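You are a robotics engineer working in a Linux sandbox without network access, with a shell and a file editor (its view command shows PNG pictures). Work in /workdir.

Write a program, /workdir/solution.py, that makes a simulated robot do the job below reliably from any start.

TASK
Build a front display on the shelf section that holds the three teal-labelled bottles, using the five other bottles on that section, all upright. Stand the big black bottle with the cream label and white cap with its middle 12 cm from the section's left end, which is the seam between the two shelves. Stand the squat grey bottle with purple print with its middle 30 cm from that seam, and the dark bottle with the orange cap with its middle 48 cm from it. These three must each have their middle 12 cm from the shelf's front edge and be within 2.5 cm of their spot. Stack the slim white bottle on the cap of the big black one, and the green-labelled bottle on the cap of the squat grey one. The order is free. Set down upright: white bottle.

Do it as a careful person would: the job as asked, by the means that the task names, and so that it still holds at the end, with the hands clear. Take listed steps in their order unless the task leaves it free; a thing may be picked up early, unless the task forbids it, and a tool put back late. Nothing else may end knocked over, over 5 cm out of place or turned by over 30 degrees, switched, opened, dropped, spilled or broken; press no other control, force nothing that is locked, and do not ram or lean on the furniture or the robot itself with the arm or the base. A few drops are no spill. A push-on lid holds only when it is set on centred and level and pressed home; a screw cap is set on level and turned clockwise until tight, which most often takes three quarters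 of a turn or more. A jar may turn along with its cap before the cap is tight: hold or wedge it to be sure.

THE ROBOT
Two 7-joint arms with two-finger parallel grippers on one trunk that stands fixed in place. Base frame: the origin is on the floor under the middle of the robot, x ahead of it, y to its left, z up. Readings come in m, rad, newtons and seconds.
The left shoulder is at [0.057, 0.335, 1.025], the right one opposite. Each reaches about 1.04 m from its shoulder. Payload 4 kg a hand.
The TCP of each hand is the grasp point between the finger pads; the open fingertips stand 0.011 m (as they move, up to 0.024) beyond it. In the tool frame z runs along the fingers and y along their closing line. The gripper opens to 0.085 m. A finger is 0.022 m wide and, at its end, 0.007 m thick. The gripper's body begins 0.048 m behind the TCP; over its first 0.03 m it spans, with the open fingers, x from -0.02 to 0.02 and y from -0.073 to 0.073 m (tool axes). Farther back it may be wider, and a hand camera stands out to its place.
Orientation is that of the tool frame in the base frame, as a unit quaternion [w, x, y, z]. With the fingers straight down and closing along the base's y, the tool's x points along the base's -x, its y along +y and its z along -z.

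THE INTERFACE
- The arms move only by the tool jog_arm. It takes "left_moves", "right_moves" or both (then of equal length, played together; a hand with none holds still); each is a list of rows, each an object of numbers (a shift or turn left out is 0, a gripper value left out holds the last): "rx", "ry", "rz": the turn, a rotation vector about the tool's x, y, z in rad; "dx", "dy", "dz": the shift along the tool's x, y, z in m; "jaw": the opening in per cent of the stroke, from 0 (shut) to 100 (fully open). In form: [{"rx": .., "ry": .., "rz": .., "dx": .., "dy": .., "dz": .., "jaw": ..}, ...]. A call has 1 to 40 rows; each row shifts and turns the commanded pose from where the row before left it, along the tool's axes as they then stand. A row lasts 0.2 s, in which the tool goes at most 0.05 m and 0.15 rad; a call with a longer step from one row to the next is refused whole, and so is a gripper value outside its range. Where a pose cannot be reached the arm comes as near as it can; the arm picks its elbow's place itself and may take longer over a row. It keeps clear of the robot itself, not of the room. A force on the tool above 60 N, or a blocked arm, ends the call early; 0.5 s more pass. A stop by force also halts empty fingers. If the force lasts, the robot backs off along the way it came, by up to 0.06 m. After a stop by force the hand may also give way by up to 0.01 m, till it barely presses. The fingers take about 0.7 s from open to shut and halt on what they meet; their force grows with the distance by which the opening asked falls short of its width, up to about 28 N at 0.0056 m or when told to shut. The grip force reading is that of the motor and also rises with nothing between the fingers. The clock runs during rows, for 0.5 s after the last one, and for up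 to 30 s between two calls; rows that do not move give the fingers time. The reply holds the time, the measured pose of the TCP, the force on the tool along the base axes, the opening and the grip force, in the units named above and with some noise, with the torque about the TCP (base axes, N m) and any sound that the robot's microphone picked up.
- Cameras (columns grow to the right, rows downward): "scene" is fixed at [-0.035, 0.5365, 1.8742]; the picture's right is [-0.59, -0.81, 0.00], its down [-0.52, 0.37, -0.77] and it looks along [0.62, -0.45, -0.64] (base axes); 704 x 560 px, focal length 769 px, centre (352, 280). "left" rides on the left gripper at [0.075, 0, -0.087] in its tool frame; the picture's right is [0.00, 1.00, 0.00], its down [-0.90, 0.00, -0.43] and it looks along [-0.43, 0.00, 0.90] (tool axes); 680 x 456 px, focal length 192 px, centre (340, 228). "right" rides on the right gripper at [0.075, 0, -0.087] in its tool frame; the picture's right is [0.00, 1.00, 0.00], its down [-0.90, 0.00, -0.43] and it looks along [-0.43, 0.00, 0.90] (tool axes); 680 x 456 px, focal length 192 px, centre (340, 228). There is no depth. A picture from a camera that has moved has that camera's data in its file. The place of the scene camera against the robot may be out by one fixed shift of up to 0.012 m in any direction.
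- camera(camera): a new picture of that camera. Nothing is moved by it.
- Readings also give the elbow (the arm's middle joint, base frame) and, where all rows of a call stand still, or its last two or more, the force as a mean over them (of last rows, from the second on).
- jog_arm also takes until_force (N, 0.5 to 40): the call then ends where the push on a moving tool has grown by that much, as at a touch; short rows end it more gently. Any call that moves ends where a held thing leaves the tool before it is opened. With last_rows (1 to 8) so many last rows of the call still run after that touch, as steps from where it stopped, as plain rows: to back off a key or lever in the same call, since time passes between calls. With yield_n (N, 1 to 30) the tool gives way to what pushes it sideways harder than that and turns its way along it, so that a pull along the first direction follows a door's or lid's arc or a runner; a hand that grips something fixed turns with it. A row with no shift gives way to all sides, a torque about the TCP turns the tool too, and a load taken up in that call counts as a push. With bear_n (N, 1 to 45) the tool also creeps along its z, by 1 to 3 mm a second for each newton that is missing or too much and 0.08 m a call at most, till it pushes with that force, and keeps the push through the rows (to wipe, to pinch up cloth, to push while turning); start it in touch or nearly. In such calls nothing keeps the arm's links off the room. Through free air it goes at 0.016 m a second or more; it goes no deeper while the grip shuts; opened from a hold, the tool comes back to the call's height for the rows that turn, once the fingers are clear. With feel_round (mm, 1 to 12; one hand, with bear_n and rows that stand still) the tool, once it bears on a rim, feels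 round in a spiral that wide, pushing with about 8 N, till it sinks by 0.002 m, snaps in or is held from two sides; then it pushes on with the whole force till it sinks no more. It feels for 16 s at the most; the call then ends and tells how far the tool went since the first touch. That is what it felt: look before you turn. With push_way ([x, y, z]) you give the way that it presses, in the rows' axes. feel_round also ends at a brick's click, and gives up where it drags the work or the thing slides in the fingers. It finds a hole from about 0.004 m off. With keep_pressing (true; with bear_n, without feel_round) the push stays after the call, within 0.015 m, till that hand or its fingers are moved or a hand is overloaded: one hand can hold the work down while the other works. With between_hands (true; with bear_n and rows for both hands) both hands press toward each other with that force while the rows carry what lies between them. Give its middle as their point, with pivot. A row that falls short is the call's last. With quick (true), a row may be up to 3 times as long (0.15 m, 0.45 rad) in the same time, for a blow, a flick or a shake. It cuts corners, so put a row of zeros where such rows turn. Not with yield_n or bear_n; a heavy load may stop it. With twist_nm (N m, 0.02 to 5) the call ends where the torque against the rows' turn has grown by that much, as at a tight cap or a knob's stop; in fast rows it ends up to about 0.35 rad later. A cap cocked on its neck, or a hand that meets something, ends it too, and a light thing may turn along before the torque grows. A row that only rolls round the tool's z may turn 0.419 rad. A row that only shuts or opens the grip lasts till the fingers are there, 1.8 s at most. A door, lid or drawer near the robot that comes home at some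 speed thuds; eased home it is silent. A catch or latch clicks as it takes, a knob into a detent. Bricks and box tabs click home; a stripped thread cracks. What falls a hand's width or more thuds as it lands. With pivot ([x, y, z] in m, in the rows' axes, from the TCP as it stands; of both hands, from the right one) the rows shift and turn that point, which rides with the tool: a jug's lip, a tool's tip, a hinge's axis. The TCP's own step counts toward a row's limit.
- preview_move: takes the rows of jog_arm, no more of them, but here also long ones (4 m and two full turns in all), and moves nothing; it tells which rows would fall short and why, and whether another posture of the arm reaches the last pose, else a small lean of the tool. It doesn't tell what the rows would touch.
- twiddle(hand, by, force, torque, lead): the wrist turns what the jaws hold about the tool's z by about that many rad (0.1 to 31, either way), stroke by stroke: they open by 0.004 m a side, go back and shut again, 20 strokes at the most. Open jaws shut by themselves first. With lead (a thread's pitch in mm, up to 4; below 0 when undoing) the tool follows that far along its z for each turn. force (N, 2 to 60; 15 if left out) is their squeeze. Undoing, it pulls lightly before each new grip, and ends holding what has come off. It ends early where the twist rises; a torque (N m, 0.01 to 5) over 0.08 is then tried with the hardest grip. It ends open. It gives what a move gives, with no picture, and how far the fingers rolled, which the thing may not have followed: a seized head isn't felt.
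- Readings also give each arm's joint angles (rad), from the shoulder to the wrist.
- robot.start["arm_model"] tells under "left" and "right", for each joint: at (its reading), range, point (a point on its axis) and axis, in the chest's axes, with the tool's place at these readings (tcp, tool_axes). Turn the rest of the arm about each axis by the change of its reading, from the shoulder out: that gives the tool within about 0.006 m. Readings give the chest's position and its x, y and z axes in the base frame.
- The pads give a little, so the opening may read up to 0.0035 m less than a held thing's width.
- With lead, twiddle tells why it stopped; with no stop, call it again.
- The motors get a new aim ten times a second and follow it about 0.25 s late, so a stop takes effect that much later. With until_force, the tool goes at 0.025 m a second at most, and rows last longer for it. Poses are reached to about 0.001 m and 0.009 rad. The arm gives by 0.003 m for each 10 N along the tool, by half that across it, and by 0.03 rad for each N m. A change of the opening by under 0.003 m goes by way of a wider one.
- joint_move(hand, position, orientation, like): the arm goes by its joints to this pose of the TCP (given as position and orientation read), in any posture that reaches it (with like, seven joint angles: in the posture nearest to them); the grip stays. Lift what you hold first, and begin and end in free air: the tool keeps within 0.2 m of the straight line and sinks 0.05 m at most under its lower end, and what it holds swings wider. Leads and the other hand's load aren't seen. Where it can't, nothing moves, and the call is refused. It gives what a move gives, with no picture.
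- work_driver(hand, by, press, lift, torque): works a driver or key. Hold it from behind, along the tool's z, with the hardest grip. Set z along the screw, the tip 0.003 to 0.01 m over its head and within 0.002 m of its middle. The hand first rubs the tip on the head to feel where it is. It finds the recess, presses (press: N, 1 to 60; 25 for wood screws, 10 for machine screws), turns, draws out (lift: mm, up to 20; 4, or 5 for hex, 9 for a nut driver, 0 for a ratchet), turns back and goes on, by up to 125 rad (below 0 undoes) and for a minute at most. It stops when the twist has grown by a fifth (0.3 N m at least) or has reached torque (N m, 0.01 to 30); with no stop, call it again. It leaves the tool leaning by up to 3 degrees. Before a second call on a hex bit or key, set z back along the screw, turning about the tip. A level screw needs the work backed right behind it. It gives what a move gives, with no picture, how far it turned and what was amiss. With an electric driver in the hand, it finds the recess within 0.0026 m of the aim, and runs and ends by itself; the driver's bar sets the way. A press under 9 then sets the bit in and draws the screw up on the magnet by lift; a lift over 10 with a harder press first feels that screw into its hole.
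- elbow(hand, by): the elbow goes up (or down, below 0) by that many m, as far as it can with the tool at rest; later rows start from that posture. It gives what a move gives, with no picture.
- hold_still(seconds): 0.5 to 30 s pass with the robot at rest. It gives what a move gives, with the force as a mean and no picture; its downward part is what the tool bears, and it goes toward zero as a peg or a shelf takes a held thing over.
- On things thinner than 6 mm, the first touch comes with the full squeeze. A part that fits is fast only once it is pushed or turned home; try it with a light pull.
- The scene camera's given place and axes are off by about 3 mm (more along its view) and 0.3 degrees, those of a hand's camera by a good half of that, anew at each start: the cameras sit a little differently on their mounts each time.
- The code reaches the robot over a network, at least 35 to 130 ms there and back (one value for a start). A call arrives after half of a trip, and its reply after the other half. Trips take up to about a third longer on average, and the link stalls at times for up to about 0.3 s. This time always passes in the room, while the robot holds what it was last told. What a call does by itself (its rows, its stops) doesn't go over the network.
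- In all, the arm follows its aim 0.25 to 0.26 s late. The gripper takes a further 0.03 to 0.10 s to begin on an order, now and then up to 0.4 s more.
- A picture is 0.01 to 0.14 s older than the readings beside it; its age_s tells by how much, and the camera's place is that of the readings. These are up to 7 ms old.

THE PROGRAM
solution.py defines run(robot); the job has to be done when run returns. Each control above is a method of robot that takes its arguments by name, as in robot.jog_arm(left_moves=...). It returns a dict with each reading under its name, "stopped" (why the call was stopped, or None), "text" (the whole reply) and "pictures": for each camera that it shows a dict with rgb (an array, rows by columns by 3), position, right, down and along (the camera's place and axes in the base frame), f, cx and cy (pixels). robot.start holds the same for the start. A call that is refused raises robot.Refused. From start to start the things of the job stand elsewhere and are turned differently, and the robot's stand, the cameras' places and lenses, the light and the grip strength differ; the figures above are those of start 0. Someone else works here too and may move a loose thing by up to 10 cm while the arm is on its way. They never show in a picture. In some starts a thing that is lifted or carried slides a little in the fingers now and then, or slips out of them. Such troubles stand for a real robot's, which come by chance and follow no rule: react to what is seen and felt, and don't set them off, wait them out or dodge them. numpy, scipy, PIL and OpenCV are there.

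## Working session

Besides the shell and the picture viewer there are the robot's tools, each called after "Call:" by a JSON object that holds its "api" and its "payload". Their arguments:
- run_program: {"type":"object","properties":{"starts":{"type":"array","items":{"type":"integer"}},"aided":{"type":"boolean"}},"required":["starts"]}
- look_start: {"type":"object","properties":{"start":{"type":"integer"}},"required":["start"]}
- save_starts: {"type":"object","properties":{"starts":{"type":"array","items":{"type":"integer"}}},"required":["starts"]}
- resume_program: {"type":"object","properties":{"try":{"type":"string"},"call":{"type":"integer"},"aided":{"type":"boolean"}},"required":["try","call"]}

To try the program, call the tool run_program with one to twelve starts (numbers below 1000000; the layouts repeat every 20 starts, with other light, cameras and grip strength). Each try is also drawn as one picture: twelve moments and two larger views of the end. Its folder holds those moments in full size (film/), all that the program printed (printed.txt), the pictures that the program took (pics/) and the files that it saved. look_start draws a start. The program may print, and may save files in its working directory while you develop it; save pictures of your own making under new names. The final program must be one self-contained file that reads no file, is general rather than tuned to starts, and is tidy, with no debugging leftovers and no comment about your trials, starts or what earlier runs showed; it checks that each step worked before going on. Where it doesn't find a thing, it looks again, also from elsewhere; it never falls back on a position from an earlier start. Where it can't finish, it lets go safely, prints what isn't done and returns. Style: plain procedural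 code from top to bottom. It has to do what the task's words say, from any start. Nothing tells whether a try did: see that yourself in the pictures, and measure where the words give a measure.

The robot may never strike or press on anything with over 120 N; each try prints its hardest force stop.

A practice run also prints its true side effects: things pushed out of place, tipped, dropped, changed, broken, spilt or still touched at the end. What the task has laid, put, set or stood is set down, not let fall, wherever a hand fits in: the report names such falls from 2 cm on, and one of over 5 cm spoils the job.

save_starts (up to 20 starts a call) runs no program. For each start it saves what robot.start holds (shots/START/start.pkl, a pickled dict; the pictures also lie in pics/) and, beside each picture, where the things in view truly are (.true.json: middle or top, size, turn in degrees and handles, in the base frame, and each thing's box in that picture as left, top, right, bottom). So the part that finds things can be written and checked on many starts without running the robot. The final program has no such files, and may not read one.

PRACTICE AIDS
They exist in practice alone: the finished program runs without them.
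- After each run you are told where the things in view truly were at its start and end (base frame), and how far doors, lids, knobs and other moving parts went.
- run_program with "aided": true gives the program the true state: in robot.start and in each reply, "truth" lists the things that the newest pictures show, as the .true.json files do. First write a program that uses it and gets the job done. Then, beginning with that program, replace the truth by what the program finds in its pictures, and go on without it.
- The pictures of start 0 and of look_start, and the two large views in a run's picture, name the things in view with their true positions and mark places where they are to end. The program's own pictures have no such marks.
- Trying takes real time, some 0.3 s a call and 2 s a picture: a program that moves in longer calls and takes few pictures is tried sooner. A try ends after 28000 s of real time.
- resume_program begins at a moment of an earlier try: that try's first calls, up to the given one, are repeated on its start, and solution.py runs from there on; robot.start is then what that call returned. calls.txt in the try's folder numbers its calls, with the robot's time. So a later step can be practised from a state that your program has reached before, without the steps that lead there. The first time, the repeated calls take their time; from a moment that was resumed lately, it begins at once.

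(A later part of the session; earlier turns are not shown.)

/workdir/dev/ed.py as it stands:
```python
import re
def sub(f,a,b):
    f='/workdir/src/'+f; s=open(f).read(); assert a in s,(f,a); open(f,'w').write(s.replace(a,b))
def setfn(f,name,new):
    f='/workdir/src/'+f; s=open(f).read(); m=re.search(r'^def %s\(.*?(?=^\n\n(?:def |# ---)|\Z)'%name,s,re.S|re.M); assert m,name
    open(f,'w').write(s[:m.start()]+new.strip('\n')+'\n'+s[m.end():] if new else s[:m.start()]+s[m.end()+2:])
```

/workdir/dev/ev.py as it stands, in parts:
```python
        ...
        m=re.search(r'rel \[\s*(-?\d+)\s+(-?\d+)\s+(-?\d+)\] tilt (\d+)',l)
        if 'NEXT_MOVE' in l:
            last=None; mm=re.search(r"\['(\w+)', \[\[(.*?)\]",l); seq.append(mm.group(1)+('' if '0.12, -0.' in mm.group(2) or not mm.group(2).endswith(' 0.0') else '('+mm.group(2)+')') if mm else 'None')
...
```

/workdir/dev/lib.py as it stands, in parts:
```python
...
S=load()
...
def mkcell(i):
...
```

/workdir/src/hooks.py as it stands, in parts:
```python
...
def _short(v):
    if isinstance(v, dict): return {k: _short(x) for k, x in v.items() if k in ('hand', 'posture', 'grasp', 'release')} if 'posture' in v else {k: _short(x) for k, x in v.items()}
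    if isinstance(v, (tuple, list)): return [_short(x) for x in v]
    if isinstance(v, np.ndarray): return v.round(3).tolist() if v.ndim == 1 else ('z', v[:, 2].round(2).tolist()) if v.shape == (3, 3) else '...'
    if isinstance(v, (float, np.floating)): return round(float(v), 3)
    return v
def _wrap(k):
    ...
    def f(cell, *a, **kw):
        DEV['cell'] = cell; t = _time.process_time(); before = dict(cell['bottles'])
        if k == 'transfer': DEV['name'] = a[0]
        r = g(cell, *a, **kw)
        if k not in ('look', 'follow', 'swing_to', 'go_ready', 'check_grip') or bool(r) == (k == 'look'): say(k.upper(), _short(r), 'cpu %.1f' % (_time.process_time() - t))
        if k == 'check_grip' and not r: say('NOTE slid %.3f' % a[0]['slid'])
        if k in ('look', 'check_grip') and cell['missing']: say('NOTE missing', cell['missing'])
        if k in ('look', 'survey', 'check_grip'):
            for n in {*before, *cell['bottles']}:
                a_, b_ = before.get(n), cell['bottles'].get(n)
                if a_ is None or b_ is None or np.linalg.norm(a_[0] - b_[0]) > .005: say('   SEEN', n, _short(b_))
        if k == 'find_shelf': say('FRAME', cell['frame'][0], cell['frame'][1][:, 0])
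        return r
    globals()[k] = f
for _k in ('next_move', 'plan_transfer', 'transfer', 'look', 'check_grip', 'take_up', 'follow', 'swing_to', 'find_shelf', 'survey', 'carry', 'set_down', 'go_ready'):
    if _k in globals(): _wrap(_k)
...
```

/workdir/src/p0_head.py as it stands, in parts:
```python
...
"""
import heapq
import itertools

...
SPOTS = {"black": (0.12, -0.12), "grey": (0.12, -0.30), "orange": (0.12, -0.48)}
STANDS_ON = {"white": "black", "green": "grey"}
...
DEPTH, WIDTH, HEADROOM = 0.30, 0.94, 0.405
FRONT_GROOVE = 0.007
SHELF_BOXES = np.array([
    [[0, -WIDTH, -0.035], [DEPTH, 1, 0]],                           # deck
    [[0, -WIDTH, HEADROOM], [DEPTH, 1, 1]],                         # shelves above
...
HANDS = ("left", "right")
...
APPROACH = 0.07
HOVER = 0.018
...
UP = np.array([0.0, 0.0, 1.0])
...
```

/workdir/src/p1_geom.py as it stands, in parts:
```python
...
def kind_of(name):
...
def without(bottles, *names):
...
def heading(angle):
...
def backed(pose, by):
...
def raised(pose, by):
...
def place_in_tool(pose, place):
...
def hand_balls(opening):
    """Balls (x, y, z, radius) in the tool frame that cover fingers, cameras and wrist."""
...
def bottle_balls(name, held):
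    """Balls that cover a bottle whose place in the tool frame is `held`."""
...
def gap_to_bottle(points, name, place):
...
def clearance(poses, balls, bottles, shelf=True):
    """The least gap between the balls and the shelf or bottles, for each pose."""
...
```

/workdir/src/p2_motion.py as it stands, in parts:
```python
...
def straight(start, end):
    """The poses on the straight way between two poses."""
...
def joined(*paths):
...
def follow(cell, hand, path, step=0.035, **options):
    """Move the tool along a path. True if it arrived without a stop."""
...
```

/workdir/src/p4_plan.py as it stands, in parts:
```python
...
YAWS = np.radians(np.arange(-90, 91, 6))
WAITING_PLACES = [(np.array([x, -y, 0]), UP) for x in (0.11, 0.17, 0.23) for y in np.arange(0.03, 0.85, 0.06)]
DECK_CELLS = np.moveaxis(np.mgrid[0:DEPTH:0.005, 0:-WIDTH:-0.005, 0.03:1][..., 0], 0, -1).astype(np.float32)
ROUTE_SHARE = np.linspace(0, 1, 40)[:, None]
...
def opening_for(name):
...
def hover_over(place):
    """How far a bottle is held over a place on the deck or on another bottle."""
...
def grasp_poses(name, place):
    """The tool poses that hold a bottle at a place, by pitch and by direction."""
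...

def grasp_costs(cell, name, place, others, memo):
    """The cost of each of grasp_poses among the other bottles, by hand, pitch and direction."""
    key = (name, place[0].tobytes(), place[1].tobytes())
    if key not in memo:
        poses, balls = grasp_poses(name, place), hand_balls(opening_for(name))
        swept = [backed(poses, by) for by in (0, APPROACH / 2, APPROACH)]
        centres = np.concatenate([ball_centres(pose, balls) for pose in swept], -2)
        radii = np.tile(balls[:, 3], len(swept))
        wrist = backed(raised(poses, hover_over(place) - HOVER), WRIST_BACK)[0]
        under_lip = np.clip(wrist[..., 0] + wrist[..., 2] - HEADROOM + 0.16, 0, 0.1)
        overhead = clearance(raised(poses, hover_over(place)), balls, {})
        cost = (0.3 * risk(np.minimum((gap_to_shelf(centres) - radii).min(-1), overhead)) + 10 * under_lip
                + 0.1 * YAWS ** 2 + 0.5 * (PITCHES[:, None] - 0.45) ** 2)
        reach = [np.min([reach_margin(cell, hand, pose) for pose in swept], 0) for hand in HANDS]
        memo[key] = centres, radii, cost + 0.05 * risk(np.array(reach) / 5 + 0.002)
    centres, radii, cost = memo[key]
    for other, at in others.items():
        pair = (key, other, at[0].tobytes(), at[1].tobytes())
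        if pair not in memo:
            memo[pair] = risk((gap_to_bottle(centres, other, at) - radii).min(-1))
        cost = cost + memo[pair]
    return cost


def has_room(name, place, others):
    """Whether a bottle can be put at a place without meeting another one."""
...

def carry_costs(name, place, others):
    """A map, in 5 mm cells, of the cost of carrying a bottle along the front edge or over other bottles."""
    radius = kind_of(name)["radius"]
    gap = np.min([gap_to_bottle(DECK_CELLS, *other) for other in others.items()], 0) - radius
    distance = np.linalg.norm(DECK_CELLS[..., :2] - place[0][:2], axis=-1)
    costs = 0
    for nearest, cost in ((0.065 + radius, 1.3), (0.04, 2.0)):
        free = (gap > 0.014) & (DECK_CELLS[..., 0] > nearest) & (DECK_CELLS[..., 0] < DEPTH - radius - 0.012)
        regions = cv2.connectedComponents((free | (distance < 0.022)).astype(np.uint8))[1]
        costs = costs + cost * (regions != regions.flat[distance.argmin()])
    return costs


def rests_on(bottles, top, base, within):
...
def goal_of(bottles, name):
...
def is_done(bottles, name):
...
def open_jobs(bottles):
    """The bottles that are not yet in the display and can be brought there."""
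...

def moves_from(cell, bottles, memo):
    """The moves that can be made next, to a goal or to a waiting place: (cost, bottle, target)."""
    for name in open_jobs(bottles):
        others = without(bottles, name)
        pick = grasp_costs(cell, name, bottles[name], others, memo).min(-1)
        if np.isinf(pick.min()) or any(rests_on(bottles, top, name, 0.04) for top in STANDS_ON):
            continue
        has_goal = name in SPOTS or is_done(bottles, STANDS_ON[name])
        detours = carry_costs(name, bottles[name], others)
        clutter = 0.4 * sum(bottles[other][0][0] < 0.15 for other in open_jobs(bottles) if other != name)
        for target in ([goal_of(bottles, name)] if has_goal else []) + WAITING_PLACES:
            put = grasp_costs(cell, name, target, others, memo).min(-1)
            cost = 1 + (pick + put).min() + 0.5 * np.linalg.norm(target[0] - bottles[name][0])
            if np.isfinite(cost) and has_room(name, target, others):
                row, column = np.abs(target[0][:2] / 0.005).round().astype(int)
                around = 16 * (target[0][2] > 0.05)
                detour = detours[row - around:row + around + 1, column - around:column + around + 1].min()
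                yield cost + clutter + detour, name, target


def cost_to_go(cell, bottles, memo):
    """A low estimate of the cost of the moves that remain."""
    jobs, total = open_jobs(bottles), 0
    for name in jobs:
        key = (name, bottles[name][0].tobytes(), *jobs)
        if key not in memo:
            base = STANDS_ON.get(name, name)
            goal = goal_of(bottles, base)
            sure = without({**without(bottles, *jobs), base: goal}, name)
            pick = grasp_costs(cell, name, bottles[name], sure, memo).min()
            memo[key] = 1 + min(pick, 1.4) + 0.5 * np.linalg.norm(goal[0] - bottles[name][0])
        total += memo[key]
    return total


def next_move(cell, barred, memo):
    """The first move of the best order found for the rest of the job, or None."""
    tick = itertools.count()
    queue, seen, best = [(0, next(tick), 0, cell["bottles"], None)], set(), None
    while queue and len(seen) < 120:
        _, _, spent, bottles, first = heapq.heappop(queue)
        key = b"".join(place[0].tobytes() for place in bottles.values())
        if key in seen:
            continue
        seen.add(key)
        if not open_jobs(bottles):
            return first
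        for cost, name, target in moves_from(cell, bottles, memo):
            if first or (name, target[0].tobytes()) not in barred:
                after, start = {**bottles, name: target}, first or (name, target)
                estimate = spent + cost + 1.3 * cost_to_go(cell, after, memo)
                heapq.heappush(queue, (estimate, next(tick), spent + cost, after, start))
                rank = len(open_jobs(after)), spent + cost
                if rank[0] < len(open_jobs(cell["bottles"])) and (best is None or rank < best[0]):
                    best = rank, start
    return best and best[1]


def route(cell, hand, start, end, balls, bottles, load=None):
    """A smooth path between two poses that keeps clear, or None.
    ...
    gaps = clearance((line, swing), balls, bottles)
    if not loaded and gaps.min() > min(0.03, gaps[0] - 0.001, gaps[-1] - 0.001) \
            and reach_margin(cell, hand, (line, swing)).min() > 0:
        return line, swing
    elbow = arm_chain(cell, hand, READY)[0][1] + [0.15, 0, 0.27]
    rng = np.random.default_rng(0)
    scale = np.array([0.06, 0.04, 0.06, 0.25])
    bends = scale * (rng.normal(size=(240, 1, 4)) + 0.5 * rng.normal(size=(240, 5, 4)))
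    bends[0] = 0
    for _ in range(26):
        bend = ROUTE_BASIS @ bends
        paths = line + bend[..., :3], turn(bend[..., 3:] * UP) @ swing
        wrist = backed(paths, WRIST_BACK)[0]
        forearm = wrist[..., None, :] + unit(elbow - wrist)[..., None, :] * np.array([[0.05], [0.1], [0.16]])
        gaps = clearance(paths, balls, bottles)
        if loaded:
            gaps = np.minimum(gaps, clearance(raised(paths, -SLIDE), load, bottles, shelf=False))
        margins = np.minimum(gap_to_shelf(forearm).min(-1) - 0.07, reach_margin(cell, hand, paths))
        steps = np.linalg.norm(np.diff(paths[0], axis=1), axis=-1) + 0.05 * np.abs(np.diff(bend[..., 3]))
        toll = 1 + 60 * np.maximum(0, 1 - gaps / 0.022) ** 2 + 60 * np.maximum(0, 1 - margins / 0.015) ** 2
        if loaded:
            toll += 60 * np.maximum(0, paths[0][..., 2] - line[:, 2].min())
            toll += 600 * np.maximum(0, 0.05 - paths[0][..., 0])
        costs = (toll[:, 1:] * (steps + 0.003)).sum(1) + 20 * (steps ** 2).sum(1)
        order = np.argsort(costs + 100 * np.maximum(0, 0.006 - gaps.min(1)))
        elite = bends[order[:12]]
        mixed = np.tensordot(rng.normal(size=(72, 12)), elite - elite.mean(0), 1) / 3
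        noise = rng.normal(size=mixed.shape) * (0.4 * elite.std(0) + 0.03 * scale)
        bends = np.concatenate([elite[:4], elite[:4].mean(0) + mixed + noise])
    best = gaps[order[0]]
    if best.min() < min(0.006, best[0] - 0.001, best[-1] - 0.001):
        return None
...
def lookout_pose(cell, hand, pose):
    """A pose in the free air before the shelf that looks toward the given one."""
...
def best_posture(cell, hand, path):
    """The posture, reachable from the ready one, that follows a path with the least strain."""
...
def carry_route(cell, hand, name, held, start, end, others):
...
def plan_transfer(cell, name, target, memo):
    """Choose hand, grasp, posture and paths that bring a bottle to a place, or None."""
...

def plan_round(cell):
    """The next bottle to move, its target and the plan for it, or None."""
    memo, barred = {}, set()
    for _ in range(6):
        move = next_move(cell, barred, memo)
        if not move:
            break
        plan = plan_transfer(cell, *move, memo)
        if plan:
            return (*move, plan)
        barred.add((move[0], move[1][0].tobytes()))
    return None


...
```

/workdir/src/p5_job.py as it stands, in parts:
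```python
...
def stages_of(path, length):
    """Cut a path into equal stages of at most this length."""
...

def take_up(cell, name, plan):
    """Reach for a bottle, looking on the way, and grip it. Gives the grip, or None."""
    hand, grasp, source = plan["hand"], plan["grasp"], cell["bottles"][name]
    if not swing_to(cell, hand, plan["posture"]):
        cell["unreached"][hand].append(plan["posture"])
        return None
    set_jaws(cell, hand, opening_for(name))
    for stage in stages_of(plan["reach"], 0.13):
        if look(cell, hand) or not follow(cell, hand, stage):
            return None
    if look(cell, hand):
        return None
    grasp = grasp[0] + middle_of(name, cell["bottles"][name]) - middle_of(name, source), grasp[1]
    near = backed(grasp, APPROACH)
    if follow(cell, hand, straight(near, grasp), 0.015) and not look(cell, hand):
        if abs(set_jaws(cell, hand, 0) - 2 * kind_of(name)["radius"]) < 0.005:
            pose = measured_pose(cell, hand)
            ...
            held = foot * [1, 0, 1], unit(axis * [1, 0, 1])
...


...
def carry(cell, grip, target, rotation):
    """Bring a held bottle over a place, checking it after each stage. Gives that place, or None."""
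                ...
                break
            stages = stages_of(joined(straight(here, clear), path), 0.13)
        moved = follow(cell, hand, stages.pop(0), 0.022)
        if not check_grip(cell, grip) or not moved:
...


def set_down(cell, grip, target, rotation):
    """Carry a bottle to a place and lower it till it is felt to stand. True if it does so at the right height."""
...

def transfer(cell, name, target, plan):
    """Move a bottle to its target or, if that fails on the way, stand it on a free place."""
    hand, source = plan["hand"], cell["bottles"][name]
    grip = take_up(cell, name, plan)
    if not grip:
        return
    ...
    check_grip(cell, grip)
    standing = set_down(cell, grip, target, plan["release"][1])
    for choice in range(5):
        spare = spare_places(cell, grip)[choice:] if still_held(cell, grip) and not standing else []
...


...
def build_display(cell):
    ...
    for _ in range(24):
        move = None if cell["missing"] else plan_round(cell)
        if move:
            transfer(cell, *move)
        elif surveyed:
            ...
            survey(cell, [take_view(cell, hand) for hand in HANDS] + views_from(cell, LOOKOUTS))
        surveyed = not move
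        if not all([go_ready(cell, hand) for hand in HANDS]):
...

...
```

```bash
cd /workdir/dev && python3 - <<'E'
from ed import *
sub('p0_head.py','import heapq\n','')
setfn('p4_plan.py','carry_costs','''
def detour_cost(name, source, target, others, memo):
    """The cost of having to carry a bottle over the price cards or over other bottles."""
    def gaps_to(name, place):
        key = ("gaps", *key_of(name, place))
        if key not in memo:
            on_deck = place if place[0][2] < 0.05 else (place[0] * [1, 1, 0], UP)
            memo[key] = gap_to_bottle(DECK_CELLS, name, on_deck)
        return memo[key]

    radius, depth = kind_of(name)["radius"], DECK_CELLS[..., 0]
    free = (np.min([gaps_to(*other) for other in others.items()], 0) > radius + 0.014) & (depth < DEPTH - radius - 0.012)
    ends = [gaps_to(name, place) + radius < (0.022 if place[0][2] < 0.05 else 0.08) for place in (source, target)]
    for nearest, cost in ((0.065 + radius, 0), (0.04, 2.0)):
        regions = cv2.connectedComponents(np.uint8(free & (depth > nearest) | ends[0] | ends[1]))[1]
        if regions.flat[ends[0].argmax()] == regions.flat[ends[1].argmax()]:
            return cost
    return 3.5
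''')
sub('p4_plan.py','def grasp_costs(','''def key_of(name, place):
    return name, place[0].tobytes(), place[1].tobytes()


def grasp_costs(''')
sub('p4_plan.py','key = (name, place[0].tobytes(), place[1].tobytes())','key = key_of(name, place)')
sub('p4_plan.py','pair = (key, other, at[0].tobytes(), at[1].tobytes())','pair = key, key_of(other, at)')
setfn('p4_plan.py','moves_from','''
def move_cost(cell, bottles, name, target, memo):
    """The cost of bringing a bottle to a place now: 1 for an easy move, infinite for one that cannot be made."""
    source, others = bottles[name], without(bottles, name)
    if not has_room(name, target, others) or any(rests_on(bottles, top, name, 0.04) for top in STANDS_ON):
        return np.inf
    pick, put = (grasp_costs(cell, name, place, others, memo).min(-1) for place in (source, target))
    cost = 1 + (pick + put).min() + 0.5 * np.linalg.norm(target[0] - source[0])
    return cost + detour_cost(name, source, target, others, memo) if np.isfinite(cost) else cost


def direct_moves(bottles):
    return [(name, goal_of(bottles, name)) for name in open_jobs(bottles)
            if name in SPOTS or is_done(bottles, STANDS_ON[name])]
''')
setfn('p4_plan.py','cost_to_go','''
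def cost_to_go(cell, bottles, memo):
    """The cost of the best order for the rest, where a hard move counts as one that can yet be eased."""
    key = tuple(key_of(*bottle) for bottle in bottles.items())
    if key not in memo:
        totals = []
        for name, goal in direct_moves(bottles):
            cost = move_cost(cell, bottles, name, goal, memo)
            totals.append(min(cost, 2.6 + 0.25 * cost, 4.5) + cost_to_go(cell, {**bottles, name: goal}, memo))
        memo[key] = min(totals, default=0)
    return memo[key]
''')
setfn('p4_plan.py','next_move','''
def next_moves(cell, memo):
    """The moves (bottle, target) that can be made now, to a goal or to a waiting place, the best first."""
    bottles, ranked = cell["bottles"], []
    for name, target in direct_moves(bottles) + list(itertools.product(open_jobs(bottles), WAITING_PLACES)):
        cost = move_cost(cell, bottles, name, target, memo)
        if np.isfinite(cost):
            after = {**bottles, name: target}
            rest = cost_to_go(cell, after, memo)
            idle = not is_done(after, name) and rest > cost_to_go(cell, bottles, memo) - 0.3
            ranked.append((1.05 * cost + rest + 5 * idle, name, target))
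    return [move[1:] for move in sorted(ranked, key=lambda move: move[0])]
''')
setfn('p4_plan.py','plan_round','''
def plan_round(cell):
    """The next bottle to move, its target and the plan for it, or None."""
    memo, tried = {}, []
    for name, target in next_moves(cell, memo):
        tried.append(name)
        plan = tried.count(name) <= 3 and plan_transfer(cell, name, target, memo)
        if plan:
            return name, target, plan
    return None
''')
sub('hooks.py',"'next_move', 'plan_transfer',","'plan_round',")
E
sed -i "s/NEXT_MOVE/PLAN_ROUND/" ev.py
cat > t3.py <<'E'
from lib import *
for i in map(int,sys.argv[1:]):
    c=mkcell(i);print(i,end=' ');t=time.time()
    for _ in range(12):
        m=S.next_moves(c,{})
        if not m: break
        n,tg=m[0];B=c['bottles']
        print(n[:4]+('' if S.is_done({**B,n:tg},n) else '(%.0f %.0f)'%tuple(100*tg[0][:2])),'%.1f'%S.move_cost(c,B,n,tg,{}),end=' | ');B[n]=tg
    print('t%.0f'%(time.time()-t))
E
export OMP_NUM_THREADS=1; python3 t3.py $(seq 0 9) >o1 & python3 t3.py $(seq 10 19) >o2; wait; cat o1 o2
```

```text
0 gree(11 -3) 1.2 | grey 1.2 | oran 1.3 | blac 1.6 | whit 1.6 | gree 1.2 | t6
1 gree(11 -3) 1.5 | grey 1.2 | oran 1.2 | blac 2.0 | whit 1.5 | gree 1.2 | t5
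2 oran(17 -51) 1.2 | whit(17 -21) 2.1 | gree(11 -75) 1.6 | blac 1.2 | whit 1.2 | grey 1.3 | gree 1.3 | oran 1.1 | t9
3 gree(11 -3) 1.4 | grey 1.2 | oran 1.2 | blac 1.6 | whit 2.1 | gree 1.2 | t6
4 gree(11 -3) 1.2 | grey 1.2 | oran 1.2 | blac 1.6 | whit 1.5 | gree 1.2 | t6
5 gree(11 -3) 1.2 | grey 1.2 | oran 1.2 | blac 1.6 | whit 1.5 | gree 1.2 | t6
6 gree(11 -3) 1.4 | grey 1.2 | oran 1.2 | blac 1.6 | whit 1.9 | gree 1.2 | t5
7 gree(11 -3) 1.5 | grey 1.2 | oran 1.2 | blac 1.6 | whit 2.2 | gree 1.2 | t5
8 gree(11 -3) 1.3 | oran(17 -51) 1.4 | blac 1.6 | whit 1.1 | grey 1.2 | oran 1.1 | gree 1.3 | t8
9 grey 1.2 | oran 3.2 | whit(11 -21) 2.1 | blac 1.2 | whit 1.3 | gree 6.7 | t4
10 gree(11 -3) 1.2 | grey 1.2 | oran 1.2 | blac 1.6 | whit 1.6 | gree 1.2 | t5
11 gree(11 -3) 1.3 | grey 1.2 | oran 1.2 | whit(11 -39) 1.4 | gree 1.2 | blac 1.1 | whit 1.3 | t6
12 gree(11 -3) 1.3 | grey 1.2 | oran 1.3 | blac 1.6 | whit 1.8 | gree 1.2 | t5
13 gree(11 -15) 2.3 | grey 1.2 | gree 1.1 | oran 1.2 | whit(11 -21) 1.5 | blac 1.2 | whit 1.3 | t5
14 gree(11 -3) 1.6 | oran(17 -51) 1.2 | blac 1.4 | whit 1.1 | grey 1.2 | oran 1.1 | gree 1.2 | t7
15 gree(11 -3) 1.3 | grey 1.2 | oran 1.2 | blac 1.6 | whit 1.5 | gree 1.2 | t5
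16 gree(11 -15) 1.3 | grey 1.2 | gree 1.1 | oran 1.3 | whit(11 -21) 1.2 | blac 1.2 | whit 1.3 | t6
17 gree(11 -3) 1.2 | grey 1.2 | oran 1.3 | blac 1.6 | whit 1.5 | gree 1.2 | t6
18 gree(11 -3) 1.3 | oran(17 -51) 1.2 | blac 1.6 | whit 1.1 | grey 1.2 | oran 1.1 | gree 1.2 | t7
19 gree(11 -3) 1.2 | grey 1.2 | oran 1.2 | blac 1.6 | whit 1.6 | gree 1.2 | t6
```

```bash
cd /workdir/dev && python3 - <<'E'
from ed import *
sub('p4_plan.py','ranked.append((1.05 * cost + rest + 5 * idle, name, target))','ranked.append((1.05 * cost + rest + hemmed_in(cell, after, memo) + 5 * idle, name, target))')
sub('p4_plan.py','def next_moves(','''def hemmed_in(cell, bottles, memo):
    """How hard the bottles that are left are to take from among those that stay for good."""
    jobs = open_jobs(bottles)
    return sum(min(6, grasp_costs(cell, name, bottles[name], without(bottles, *jobs), memo).min()) for name in jobs)


def next_moves(''')
E
cat > t5.py <<'E'
from lib import *
bp=S.best_posture;ST={}
def bp2(*a):
    r=bp(*a);ST[id(r[1])]=r;return r
S.best_posture=bp2
for i in map(int,sys.argv[1:]):
    c=mkcell(i);print(i,end=' ');t=time.time();B=c['bottles']
    for _ in range(12):
        m=S.plan_round(c)
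        if not m: break
        n,tg,p=m;o=S.without(B,n);held=S.place_in_tool(p['grasp'],B[n])
        r=S.carry_route(c,p['hand'],n,held,S.raised(p['grasp'],S.HOVER),S.raised(p['release'],S.hover_over(tg)),o)
        hi=np.linalg.norm(np.diff(r[0],axis=0),axis=1)[r[0][1:,2]-p['grasp'][0][2]>.045].sum()
        g=min(S.clearance(r,S.hand_balls(2*S.kind_of(n)['radius']),o).min(),S.clearance(r,S.bottle_balls(n,held),o).min(),S.clearance(p['grasp'],S.hand_balls(S.opening_for(n)),o))
        st=ST[id(p['posture'])][0]
        print(n[:4]+('' if S.is_done({**B,n:tg},n) else '(%.0f %.0f)'%tuple(100*tg[0][:2])),p['hand'][0]+str(p['pitch'])+(' g%.0f'%(1000*g) if g<.012 else '')+(' HI%.0f'%(100*hi) if hi else '')+(' X' if r[0][:,0].min()<.08 else '')+(' st%.1f'%st if st>.5 else ''),end=' | ');B[n]=tg
    print('t%.0f'%(time.time()-t),S.open_jobs(B) or '',flush=True)
E
export OMP_NUM_THREADS=1; python3 t5.py $(seq 0 9) >o1 & python3 t5.py $(seq 10 19) >o2; wait; cat o1 o2
```

```text
0 gree(11 -3) l1 | grey r1 | oran l1 X | blac l2 g6 | whit l2 HI21 st0.5 | gree l1 HI17 X | t17 
1 gree(11 -3) l1 | grey r1 | oran l2 HI10 X | blac l2 g10 | whit l2 g5 HI22 st0.7 | gree l1 HI27 X | t18 
2 oran(17 -51) l2 | whit(11 -33) l1 g11 st0.5 | gree(11 -75) l0 HI31 st0.5 | blac l2 g5 | whit l1 HI19 | grey r2 | gree l1 HI17 X | oran l1 | t33 
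3 gree(11 -3) l1 | grey(11 -33) r1 | oran l1 HI31 X | blac l2 g6 | whit l2 HI21 | grey r1 | gree l1 HI28 X | t22 
4 gree(11 -3) l1 | grey r1 | oran l1 HI27 | blac l2 g6 | whit l2 g5 HI22 st0.7 | gree l1 HI17 X | t18 
5 gree(11 -3) l1 | grey r1 | oran l1 X | blac l2 g6 | whit l2 g5 HI22 st0.7 | gree l1 HI17 X | t19 
6 gree(11 -3) l1 | grey r1 | oran r1 X | whit(11 -21) l2 g9 | gree l1 HI26 | blac l1 g5 | whit l1 HI19 | t19 
7 gree(11 -3) l1 | oran(17 -51) r1 | blac l2 g6 | whit l1 HI20 | grey r1 | gree l1 HI17 X | oran r1 | t20 
8 gree(11 -3) l1 | oran(17 -51) l2 | blac l2 g6 | whit l1 HI20 | grey r1 | gree l1 HI18 X | oran l1 | t21 
9 gree(11 -15) l1 g3 | grey r1 | gree l1 HI16 | oran l1 X | whit(11 -21) l1 g10 | blac l1 g5 | whit l1 HI19 | t18 
10 gree(11 -3) l1 | grey r1 | oran r1 X | whit(11 -21) l1 | gree l1 HI26 | blac l1 g5 | whit l1 HI19 | t19 
11 gree(11 -3) l1 | grey r1 | oran l1 X | whit(11 -21) l1 g12 | gree l1 HI27 | blac l1 | whit l1 HI19 | t18 
12 gree(11 -3) l1 | grey r1 st0.7 | oran l1 HI26 X | whit(11 -39) l1 HI20 | gree l1 HI17 | blac l2 g5 | whit l1 HI22 X | t20 
13 gree(11 -15) l1 g7 | grey r1 | gree l1 HI16 | oran l1 X | whit(11 -21) l1 g8 | blac l1 | whit l1 HI19 | t18 
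14 gree(11 -3) l1 | oran(17 -51) r1 | blac l2 g6 | whit l1 HI19 | grey r1 | gree l1 HI17 X | oran r1 | t20 
15 gree(11 -3) l1 | grey r1 | oran l1 HI14 X | blac l2 g6 | whit l2 g5 HI22 st0.7 | gree l1 HI28 X | t18 
16 gree(11 -15) l1 | grey r1 | gree l1 HI16 | oran l1 X | whit(11 -21) l1 | blac l1 | whit l1 HI19 | t19 
17 gree(11 -3) l1 | grey r1 | oran l1 X | blac l2 g6 | whit l2 HI21 | gree l1 HI17 X | t17 
18 gree(11 -3) l1 | oran(17 -51) r1 | blac l2 g6 | whit l1 HI20 | grey r1 | gree l1 HI17 X | oran r1 | t20 
19 gree(11 -3) l2 | grey r1 | oran l1 X | blac l2 g6 | whit l2 g8 HI21 | gree l1 HI27 X | t18 
```

```bash
cd /workdir/dev && python3 - <<'E'
from ed import *
sub('p0_head.py','FRONT_GROOVE = 0.007\n','FRONT_GROOVE = 0.007\nCARD_STRIP = 0.062\n')
setfn('p4_plan.py','detour_cost','''
def deck_gaps(name, place, memo):
    """Maps of the gap to a bottle: from each deck cell, and from a hand behind that cell at three yaws."""
    key = ("gaps", *key_of(name, place))
    if key not in memo:
        on_deck = place if place[0][2] < 0.05 else (place[0] * [1, 1, 0], UP)
        hands = [np.minimum(*(gap_to_bottle(DECK_CELLS - by * heading(yaw), name, on_deck) for by in (0.065, 0.11)))
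                 for yaw in (-0.4, 0, 0.4)]
        memo[key] = np.float32([gap_to_bottle(DECK_CELLS, name, on_deck), *hands])
    return memo[key]


def detour_cost(name, source, target, others, memo):
    """The cost of having to carry a bottle over the price cards or over other bottles."""
    radius, depth = kind_of(name)["radius"], DECK_CELLS[..., 0]
    gaps = np.minimum.reduce([deck_gaps(*other, memo) for other in others.items()])
    free = (gaps[0] > radius + 0.014) & (gaps[1:].max(0) > 0.06) & (depth < DEPTH - radius - 0.012)
    ends = [deck_gaps(name, place, memo)[0] + radius < (0.025 if place[0][2] < 0.05 else BESIDE + 0.01)
            for place in (source, target)]
    for nearest, cost in ((CARD_STRIP + radius, 0), (0.04, 2.0)):
        regions = cv2.connectedComponents(np.uint8(free & (depth > nearest) | ends[0] | ends[1]))[1]
        if regions.flat[ends[0].argmax()] == regions.flat[ends[1].argmax()]:
            return cost
    return 3.5
''')
sub('p4_plan.py','DECK_CELLS = np.moveaxis(np.mgrid[0:DEPTH:0.005, 0:-WIDTH:-0.005, 0.03:1]','BESIDE = 0.082\nDECK_CELLS = np.moveaxis(np.mgrid[0:DEPTH:0.007, 0.1:-WIDTH:-0.007, 0.03:1]')
sub('p4_plan.py','''            toll += 60 * np.maximum(0, paths[0][..., 2] - line[:, 2].min())
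            toll += 600 * np.maximum(0, 0.05 - paths[0][..., 0])
''','''            toll += 100 * np.maximum(0, paths[0][..., 2] - line[:, 2].min())
            toll += np.interp(paths[0][..., 0], [-0.1, 0.05, CARD_STRIP + 0.02, CARD_STRIP + 0.04], [90, 5, 4, 0])
''')
sub('p4_plan.py','1 - gaps / 0.022','1 - gaps / HOVER')
sub('p4_plan.py','''    bends[0] = 0
''','''    bends[0] = 0
    bends[::2, :, 2] *= not loaded
''')
setfn('p4_plan.py','plan_transfer','''
def grasp_at(name, place, pitch, direction):
    return tuple(part[pitch, direction] for part in grasp_poses(name, place))


def stop_beside(cell, hand, name, target, pitch, yaw, memo):
    """The free place beside a base from which to lift a bottle onto it, with the tool's pose there."""
    source, others, options = cell["bottles"][name], without(cell["bottles"], name), []
    for angle in np.arange(0, 2 * np.pi, np.pi / 10):
        place = target[0] * [1, 1, 0] + BESIDE * heading(angle), UP
        costs = grasp_costs(cell, name, place, others, memo)[HANDS.index(hand), pitch] + 0.3 * np.abs(YAWS - yaw)
        cost = costs.min() + 5 * np.linalg.norm(place[0] - source[0]) + detour_cost(name, source, place, others, memo)
        if cost < 4 and place[0][0] > CARD_STRIP + 0.03 and has_room(name, place, others):
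            options.append((cost, place, grasp_at(name, place, pitch, costs.argmin())))
    return [option[1:] for option in sorted(options, key=lambda option: option[0])[:1]]


def whole_path(cell, hand, name, grasp, stops):
    """The hand's path to a grasp, and its whole path from there over the stops and out; or None."""
    source, others = cell["bottles"][name], without(cell["bottles"], name)
    near, away = backed(grasp, APPROACH), backed(stops[-1][1], APPROACH)
    hovers = [raised(pose, hover_over(place)) for place, pose in [(source, grasp)] + stops]
    reach = route(cell, hand, lookout_pose(cell, hand, grasp), near, hand_balls(opening_for(name)), cell["bottles"])
    carries = [reach and carry_route(cell, hand, name, place_in_tool(grasp, source), start, end, others)
               for start, end in zip(hovers, hovers[1:])]
    if not all(carries):
        return None
    return reach, joined(reach, straight(near, grasp), *carries, straight(hovers[-1], away),
                         straight(away, lookout_pose(cell, hand, away)))


def plan_transfer(cell, name, target, memo):
    """Choose hand, grasp, posture and paths that bring a bottle to a place, or None."""
    source, others = cell["bottles"][name], without(cell["bottles"], name)
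    pick, put = (grasp_costs(cell, name, place, others, memo) for place in (source, target))
    costs = pick[..., :, None] + put[..., None, :] + 0.05 * np.abs(YAWS[:, None] - YAWS)
    best = np.inf, None
    for _ in range(8):
        h, pitch, i, j = np.unravel_index(costs.argmin(), costs.shape)
        cost, hand = costs[h, pitch, i, j], HANDS[h]
        if cost + 0.8 >= best[0]:
            break
        costs[h, pitch, max(0, i - 2):i + 3, max(0, j - 4):j + 5] = np.inf
        grasp, stops = grasp_at(name, source, pitch, i), [(target, grasp_at(name, target, pitch, j))]
        if target[0][2] > 0.05 > source[0][2]:
            stops = stop_beside(cell, hand, name, target, pitch, YAWS[j], memo) + stops
        paths = whole_path(cell, hand, name, grasp, stops)
        strain, posture = best_posture(cell, hand, paths[1]) if paths else (np.inf, None)
        if cost + strain < best[0]:
            best = cost + strain, dict(name=name, hand=hand, posture=posture, reach=paths[0],
                                       pitch=pitch, grasp=grasp, stops=stops)
    return best[1]
''')
sub('p4_plan.py','"""The next bottle to move, its target and the plan for it, or None."""','"""The plan for the best move that can be made now, or None."""')
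sub('p4_plan.py','return name, target, plan','return plan')
sub('p5_job.py','def transfer(cell, name, target, plan):','def transfer(cell, plan):')
sub('p5_job.py','''    hand, source = plan["hand"], cell["bottles"][name]
    grip = take_up(cell, name, plan)
''','''    hand, source = plan["hand"], cell["bottles"][plan["name"]]
    grip = take_up(cell, plan)
''')
sub('p5_job.py','def take_up(cell, name, plan):','def take_up(cell, plan):')
sub('p5_job.py','''    hand, grasp, source = plan["hand"], plan["grasp"], cell["bottles"][name]
''','''    name, hand, grasp = plan["name"], plan["hand"], plan["grasp"]
    source = cell["bottles"][name]
''')
sub('p5_job.py','''    standing = set_down(cell, grip, target, plan["release"][1])
''','''    *on_the_way, (target, release) = plan["stops"]
    standing = (all(carry(cell, grip, place, pose[1]) for place, pose in on_the_way)
                and set_down(cell, grip, target, release[1]))
''')
sub('p5_job.py','''            stages = stages_of(joined(straight(here, clear), path), 0.13)
        moved = follow(cell, hand, stages.pop(0), 0.022)''','''            stages = stages_of(joined(straight(here, clear), path), 0.13 if target[0][2] < 0.05 else 0.3)
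        moved = follow(cell, hand, stages.pop(0), 0.025)''')
sub('p5_job.py','''        move = None if cell["missing"] else plan_round(cell)
        if move:
            transfer(cell, *move)''','''        plan = None if cell["missing"] else plan_round(cell)
        if plan:
            transfer(cell, plan)''')
sub('p5_job.py','surveyed = not move','surveyed = not plan')
sub('hooks.py',"DEV['name'] = a[0]","DEV['name'] = a[0]['name']")
sub('hooks.py',"{k: _short(x) for k, x in v.items() if k in ('hand', 'posture', 'grasp', 'release')} if","_short([v['name'], v['stops'][-1][0], v['hand'], v['posture'], v['grasp'], v['stops'][0][1]]) if")
E
python3 - <<'E'
s=open('t5.py').read()
s=s.replace("n,tg,p=m;","p=m;n=p['name'];tg=p['stops'][-1][0];")
s=s.replace("r=S.carry_route(c,p['hand'],n,held,S.raised(p['grasp'],S.HOVER),S.raised(p['release'],S.hover_over(tg)),o)","H=[S.raised(q,S.hover_over(a)) for a,q in [(B[n],p['grasp'])]+p['stops']];r=S.joined(*[S.carry_route(c,p['hand'],n,held,a,b,o) for a,b in zip(H,H[1:])])")
s=s.replace("S.bottle_balls(n,held),o)","S.bottle_balls(n,held),o,False)").replace("+(' X'","+'b'*(len(H)-2)+(' X'")
open('t5.py','w').write(s)
E
export OMP_NUM_THREADS=1; python3 t5.py $(seq 0 9) >o1 & python3 t5.py $(seq 10 19) >o2; wait; cat o1 o2
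```

```text
0 oran(17 -51) l1 | gree(23 -81) r2 | blac l1 | whit l1 HI19b | grey r1 | gree r1 HI15b | oran r1 | t27 
1 oran(17 -51) r1 | gree(23 -81) r1 | blac l2 | whit l2 g10 HI19b | grey r1 | gree r1 HI15b | oran r1 | t24 
2 oran(17 -51) l2 | whit(11 -33) l1 g11 st0.7 | blac l2 | whit l1 HI18b | gree(11 -75) l2 | grey r2 | gree l1 HI15b | oran l1 | t33 
3 gree(17 -51) l1 | oran(23 -81) r1 | blac l2 | whit l1 HI19b | grey r1 | gree l1 HI15b | oran r1 | t22 
4 oran(17 -51) r1 | gree(23 -81) r2 | blac l1 | whit l2 g10 HI19b | grey r1 | gree r1 HI15b | oran r1 | t23 
5 oran(17 -51) r1 | gree(23 -81) r1 | blac l1 | whit l2 g10 HI19b | grey r1 | gree r1 HI15b | oran r1 | t22 
6 gree(17 -51) r1 | oran(11 -75) r1 | blac l1 | whit l1 HI19b | grey r2 | gree r1 HI15b | oran r1 | t22 
7 gree(17 -51) r1 | oran(11 -75) r1 | blac l1 | whit l1 HI19b | grey r2 | gree r1 HI15b | oran r1 | t22 
8 oran(17 -51) l1 | gree(11 -75) l1 | blac l1 | whit l1 HI18b st0.8 | grey l2 | gree l1 HI16b | oran l1 | t24 
9 oran(17 -51) r1 | gree(11 -75) r1 g3 | blac l1 | whit l1 HI19b | grey r2 | gree r1 HI15b | oran r1 | t22 
10 oran(17 -51) r1 | gree(11 -75) r1 | blac l1 | whit l1 HI18b | grey r2 | gree r1 HI15b | oran r1 | t25 
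11 gree(17 -51) l1 | oran(11 -75) l1 | blac l1 | whit l1 HI18b | grey r1 | gree r1 HI15b | oran r1 | t22 
12 oran(17 -51) l1 | gree(23 -81) r1 | blac l2 | whit l1 HI19b | grey r2 st0.5 | gree r2 HI15b | oran l1 | t26 
13 gree(17 -51) r1 g7 | oran(11 -75) r1 | blac l1 | whit l1 HI19b | grey r2 | gree r1 HI15b | oran r1 | t21 
14 oran(17 -51) r1 | gree(23 -81) r1 | blac l1 | whit l1 HI18b | grey r1 | gree r1 HI15b | oran r1 | t21 
15 oran(17 -51) r1 | gree(23 -81) r1 | blac l2 | whit l2 g10 HI19b | grey r1 | gree r1 HI15b | oran r1 | t22 
16 gree(17 -51) r1 | oran(11 -75) r1 | blac l1 | whit l1 HI19b | grey r2 | gree r1 HI15b | oran r1 | t21 
17 oran(17 -51) r1 | gree(11 -75) r1 | blac l1 | whit l1 HI18b | grey r2 | gree r1 HI15b | oran r1 | t23 
18 gree(17 -51) r1 | oran(11 -75) r1 | blac l1 | whit l1 HI19b | grey r2 | gree r1 HI15b | oran r1 | t23 
19 oran(17 -51) r1 | gree(23 -81) r1 | blac l1 | whit l1 g8 HI19b | grey r1 | gree r1 HI15b | oran r2 | t22 
```

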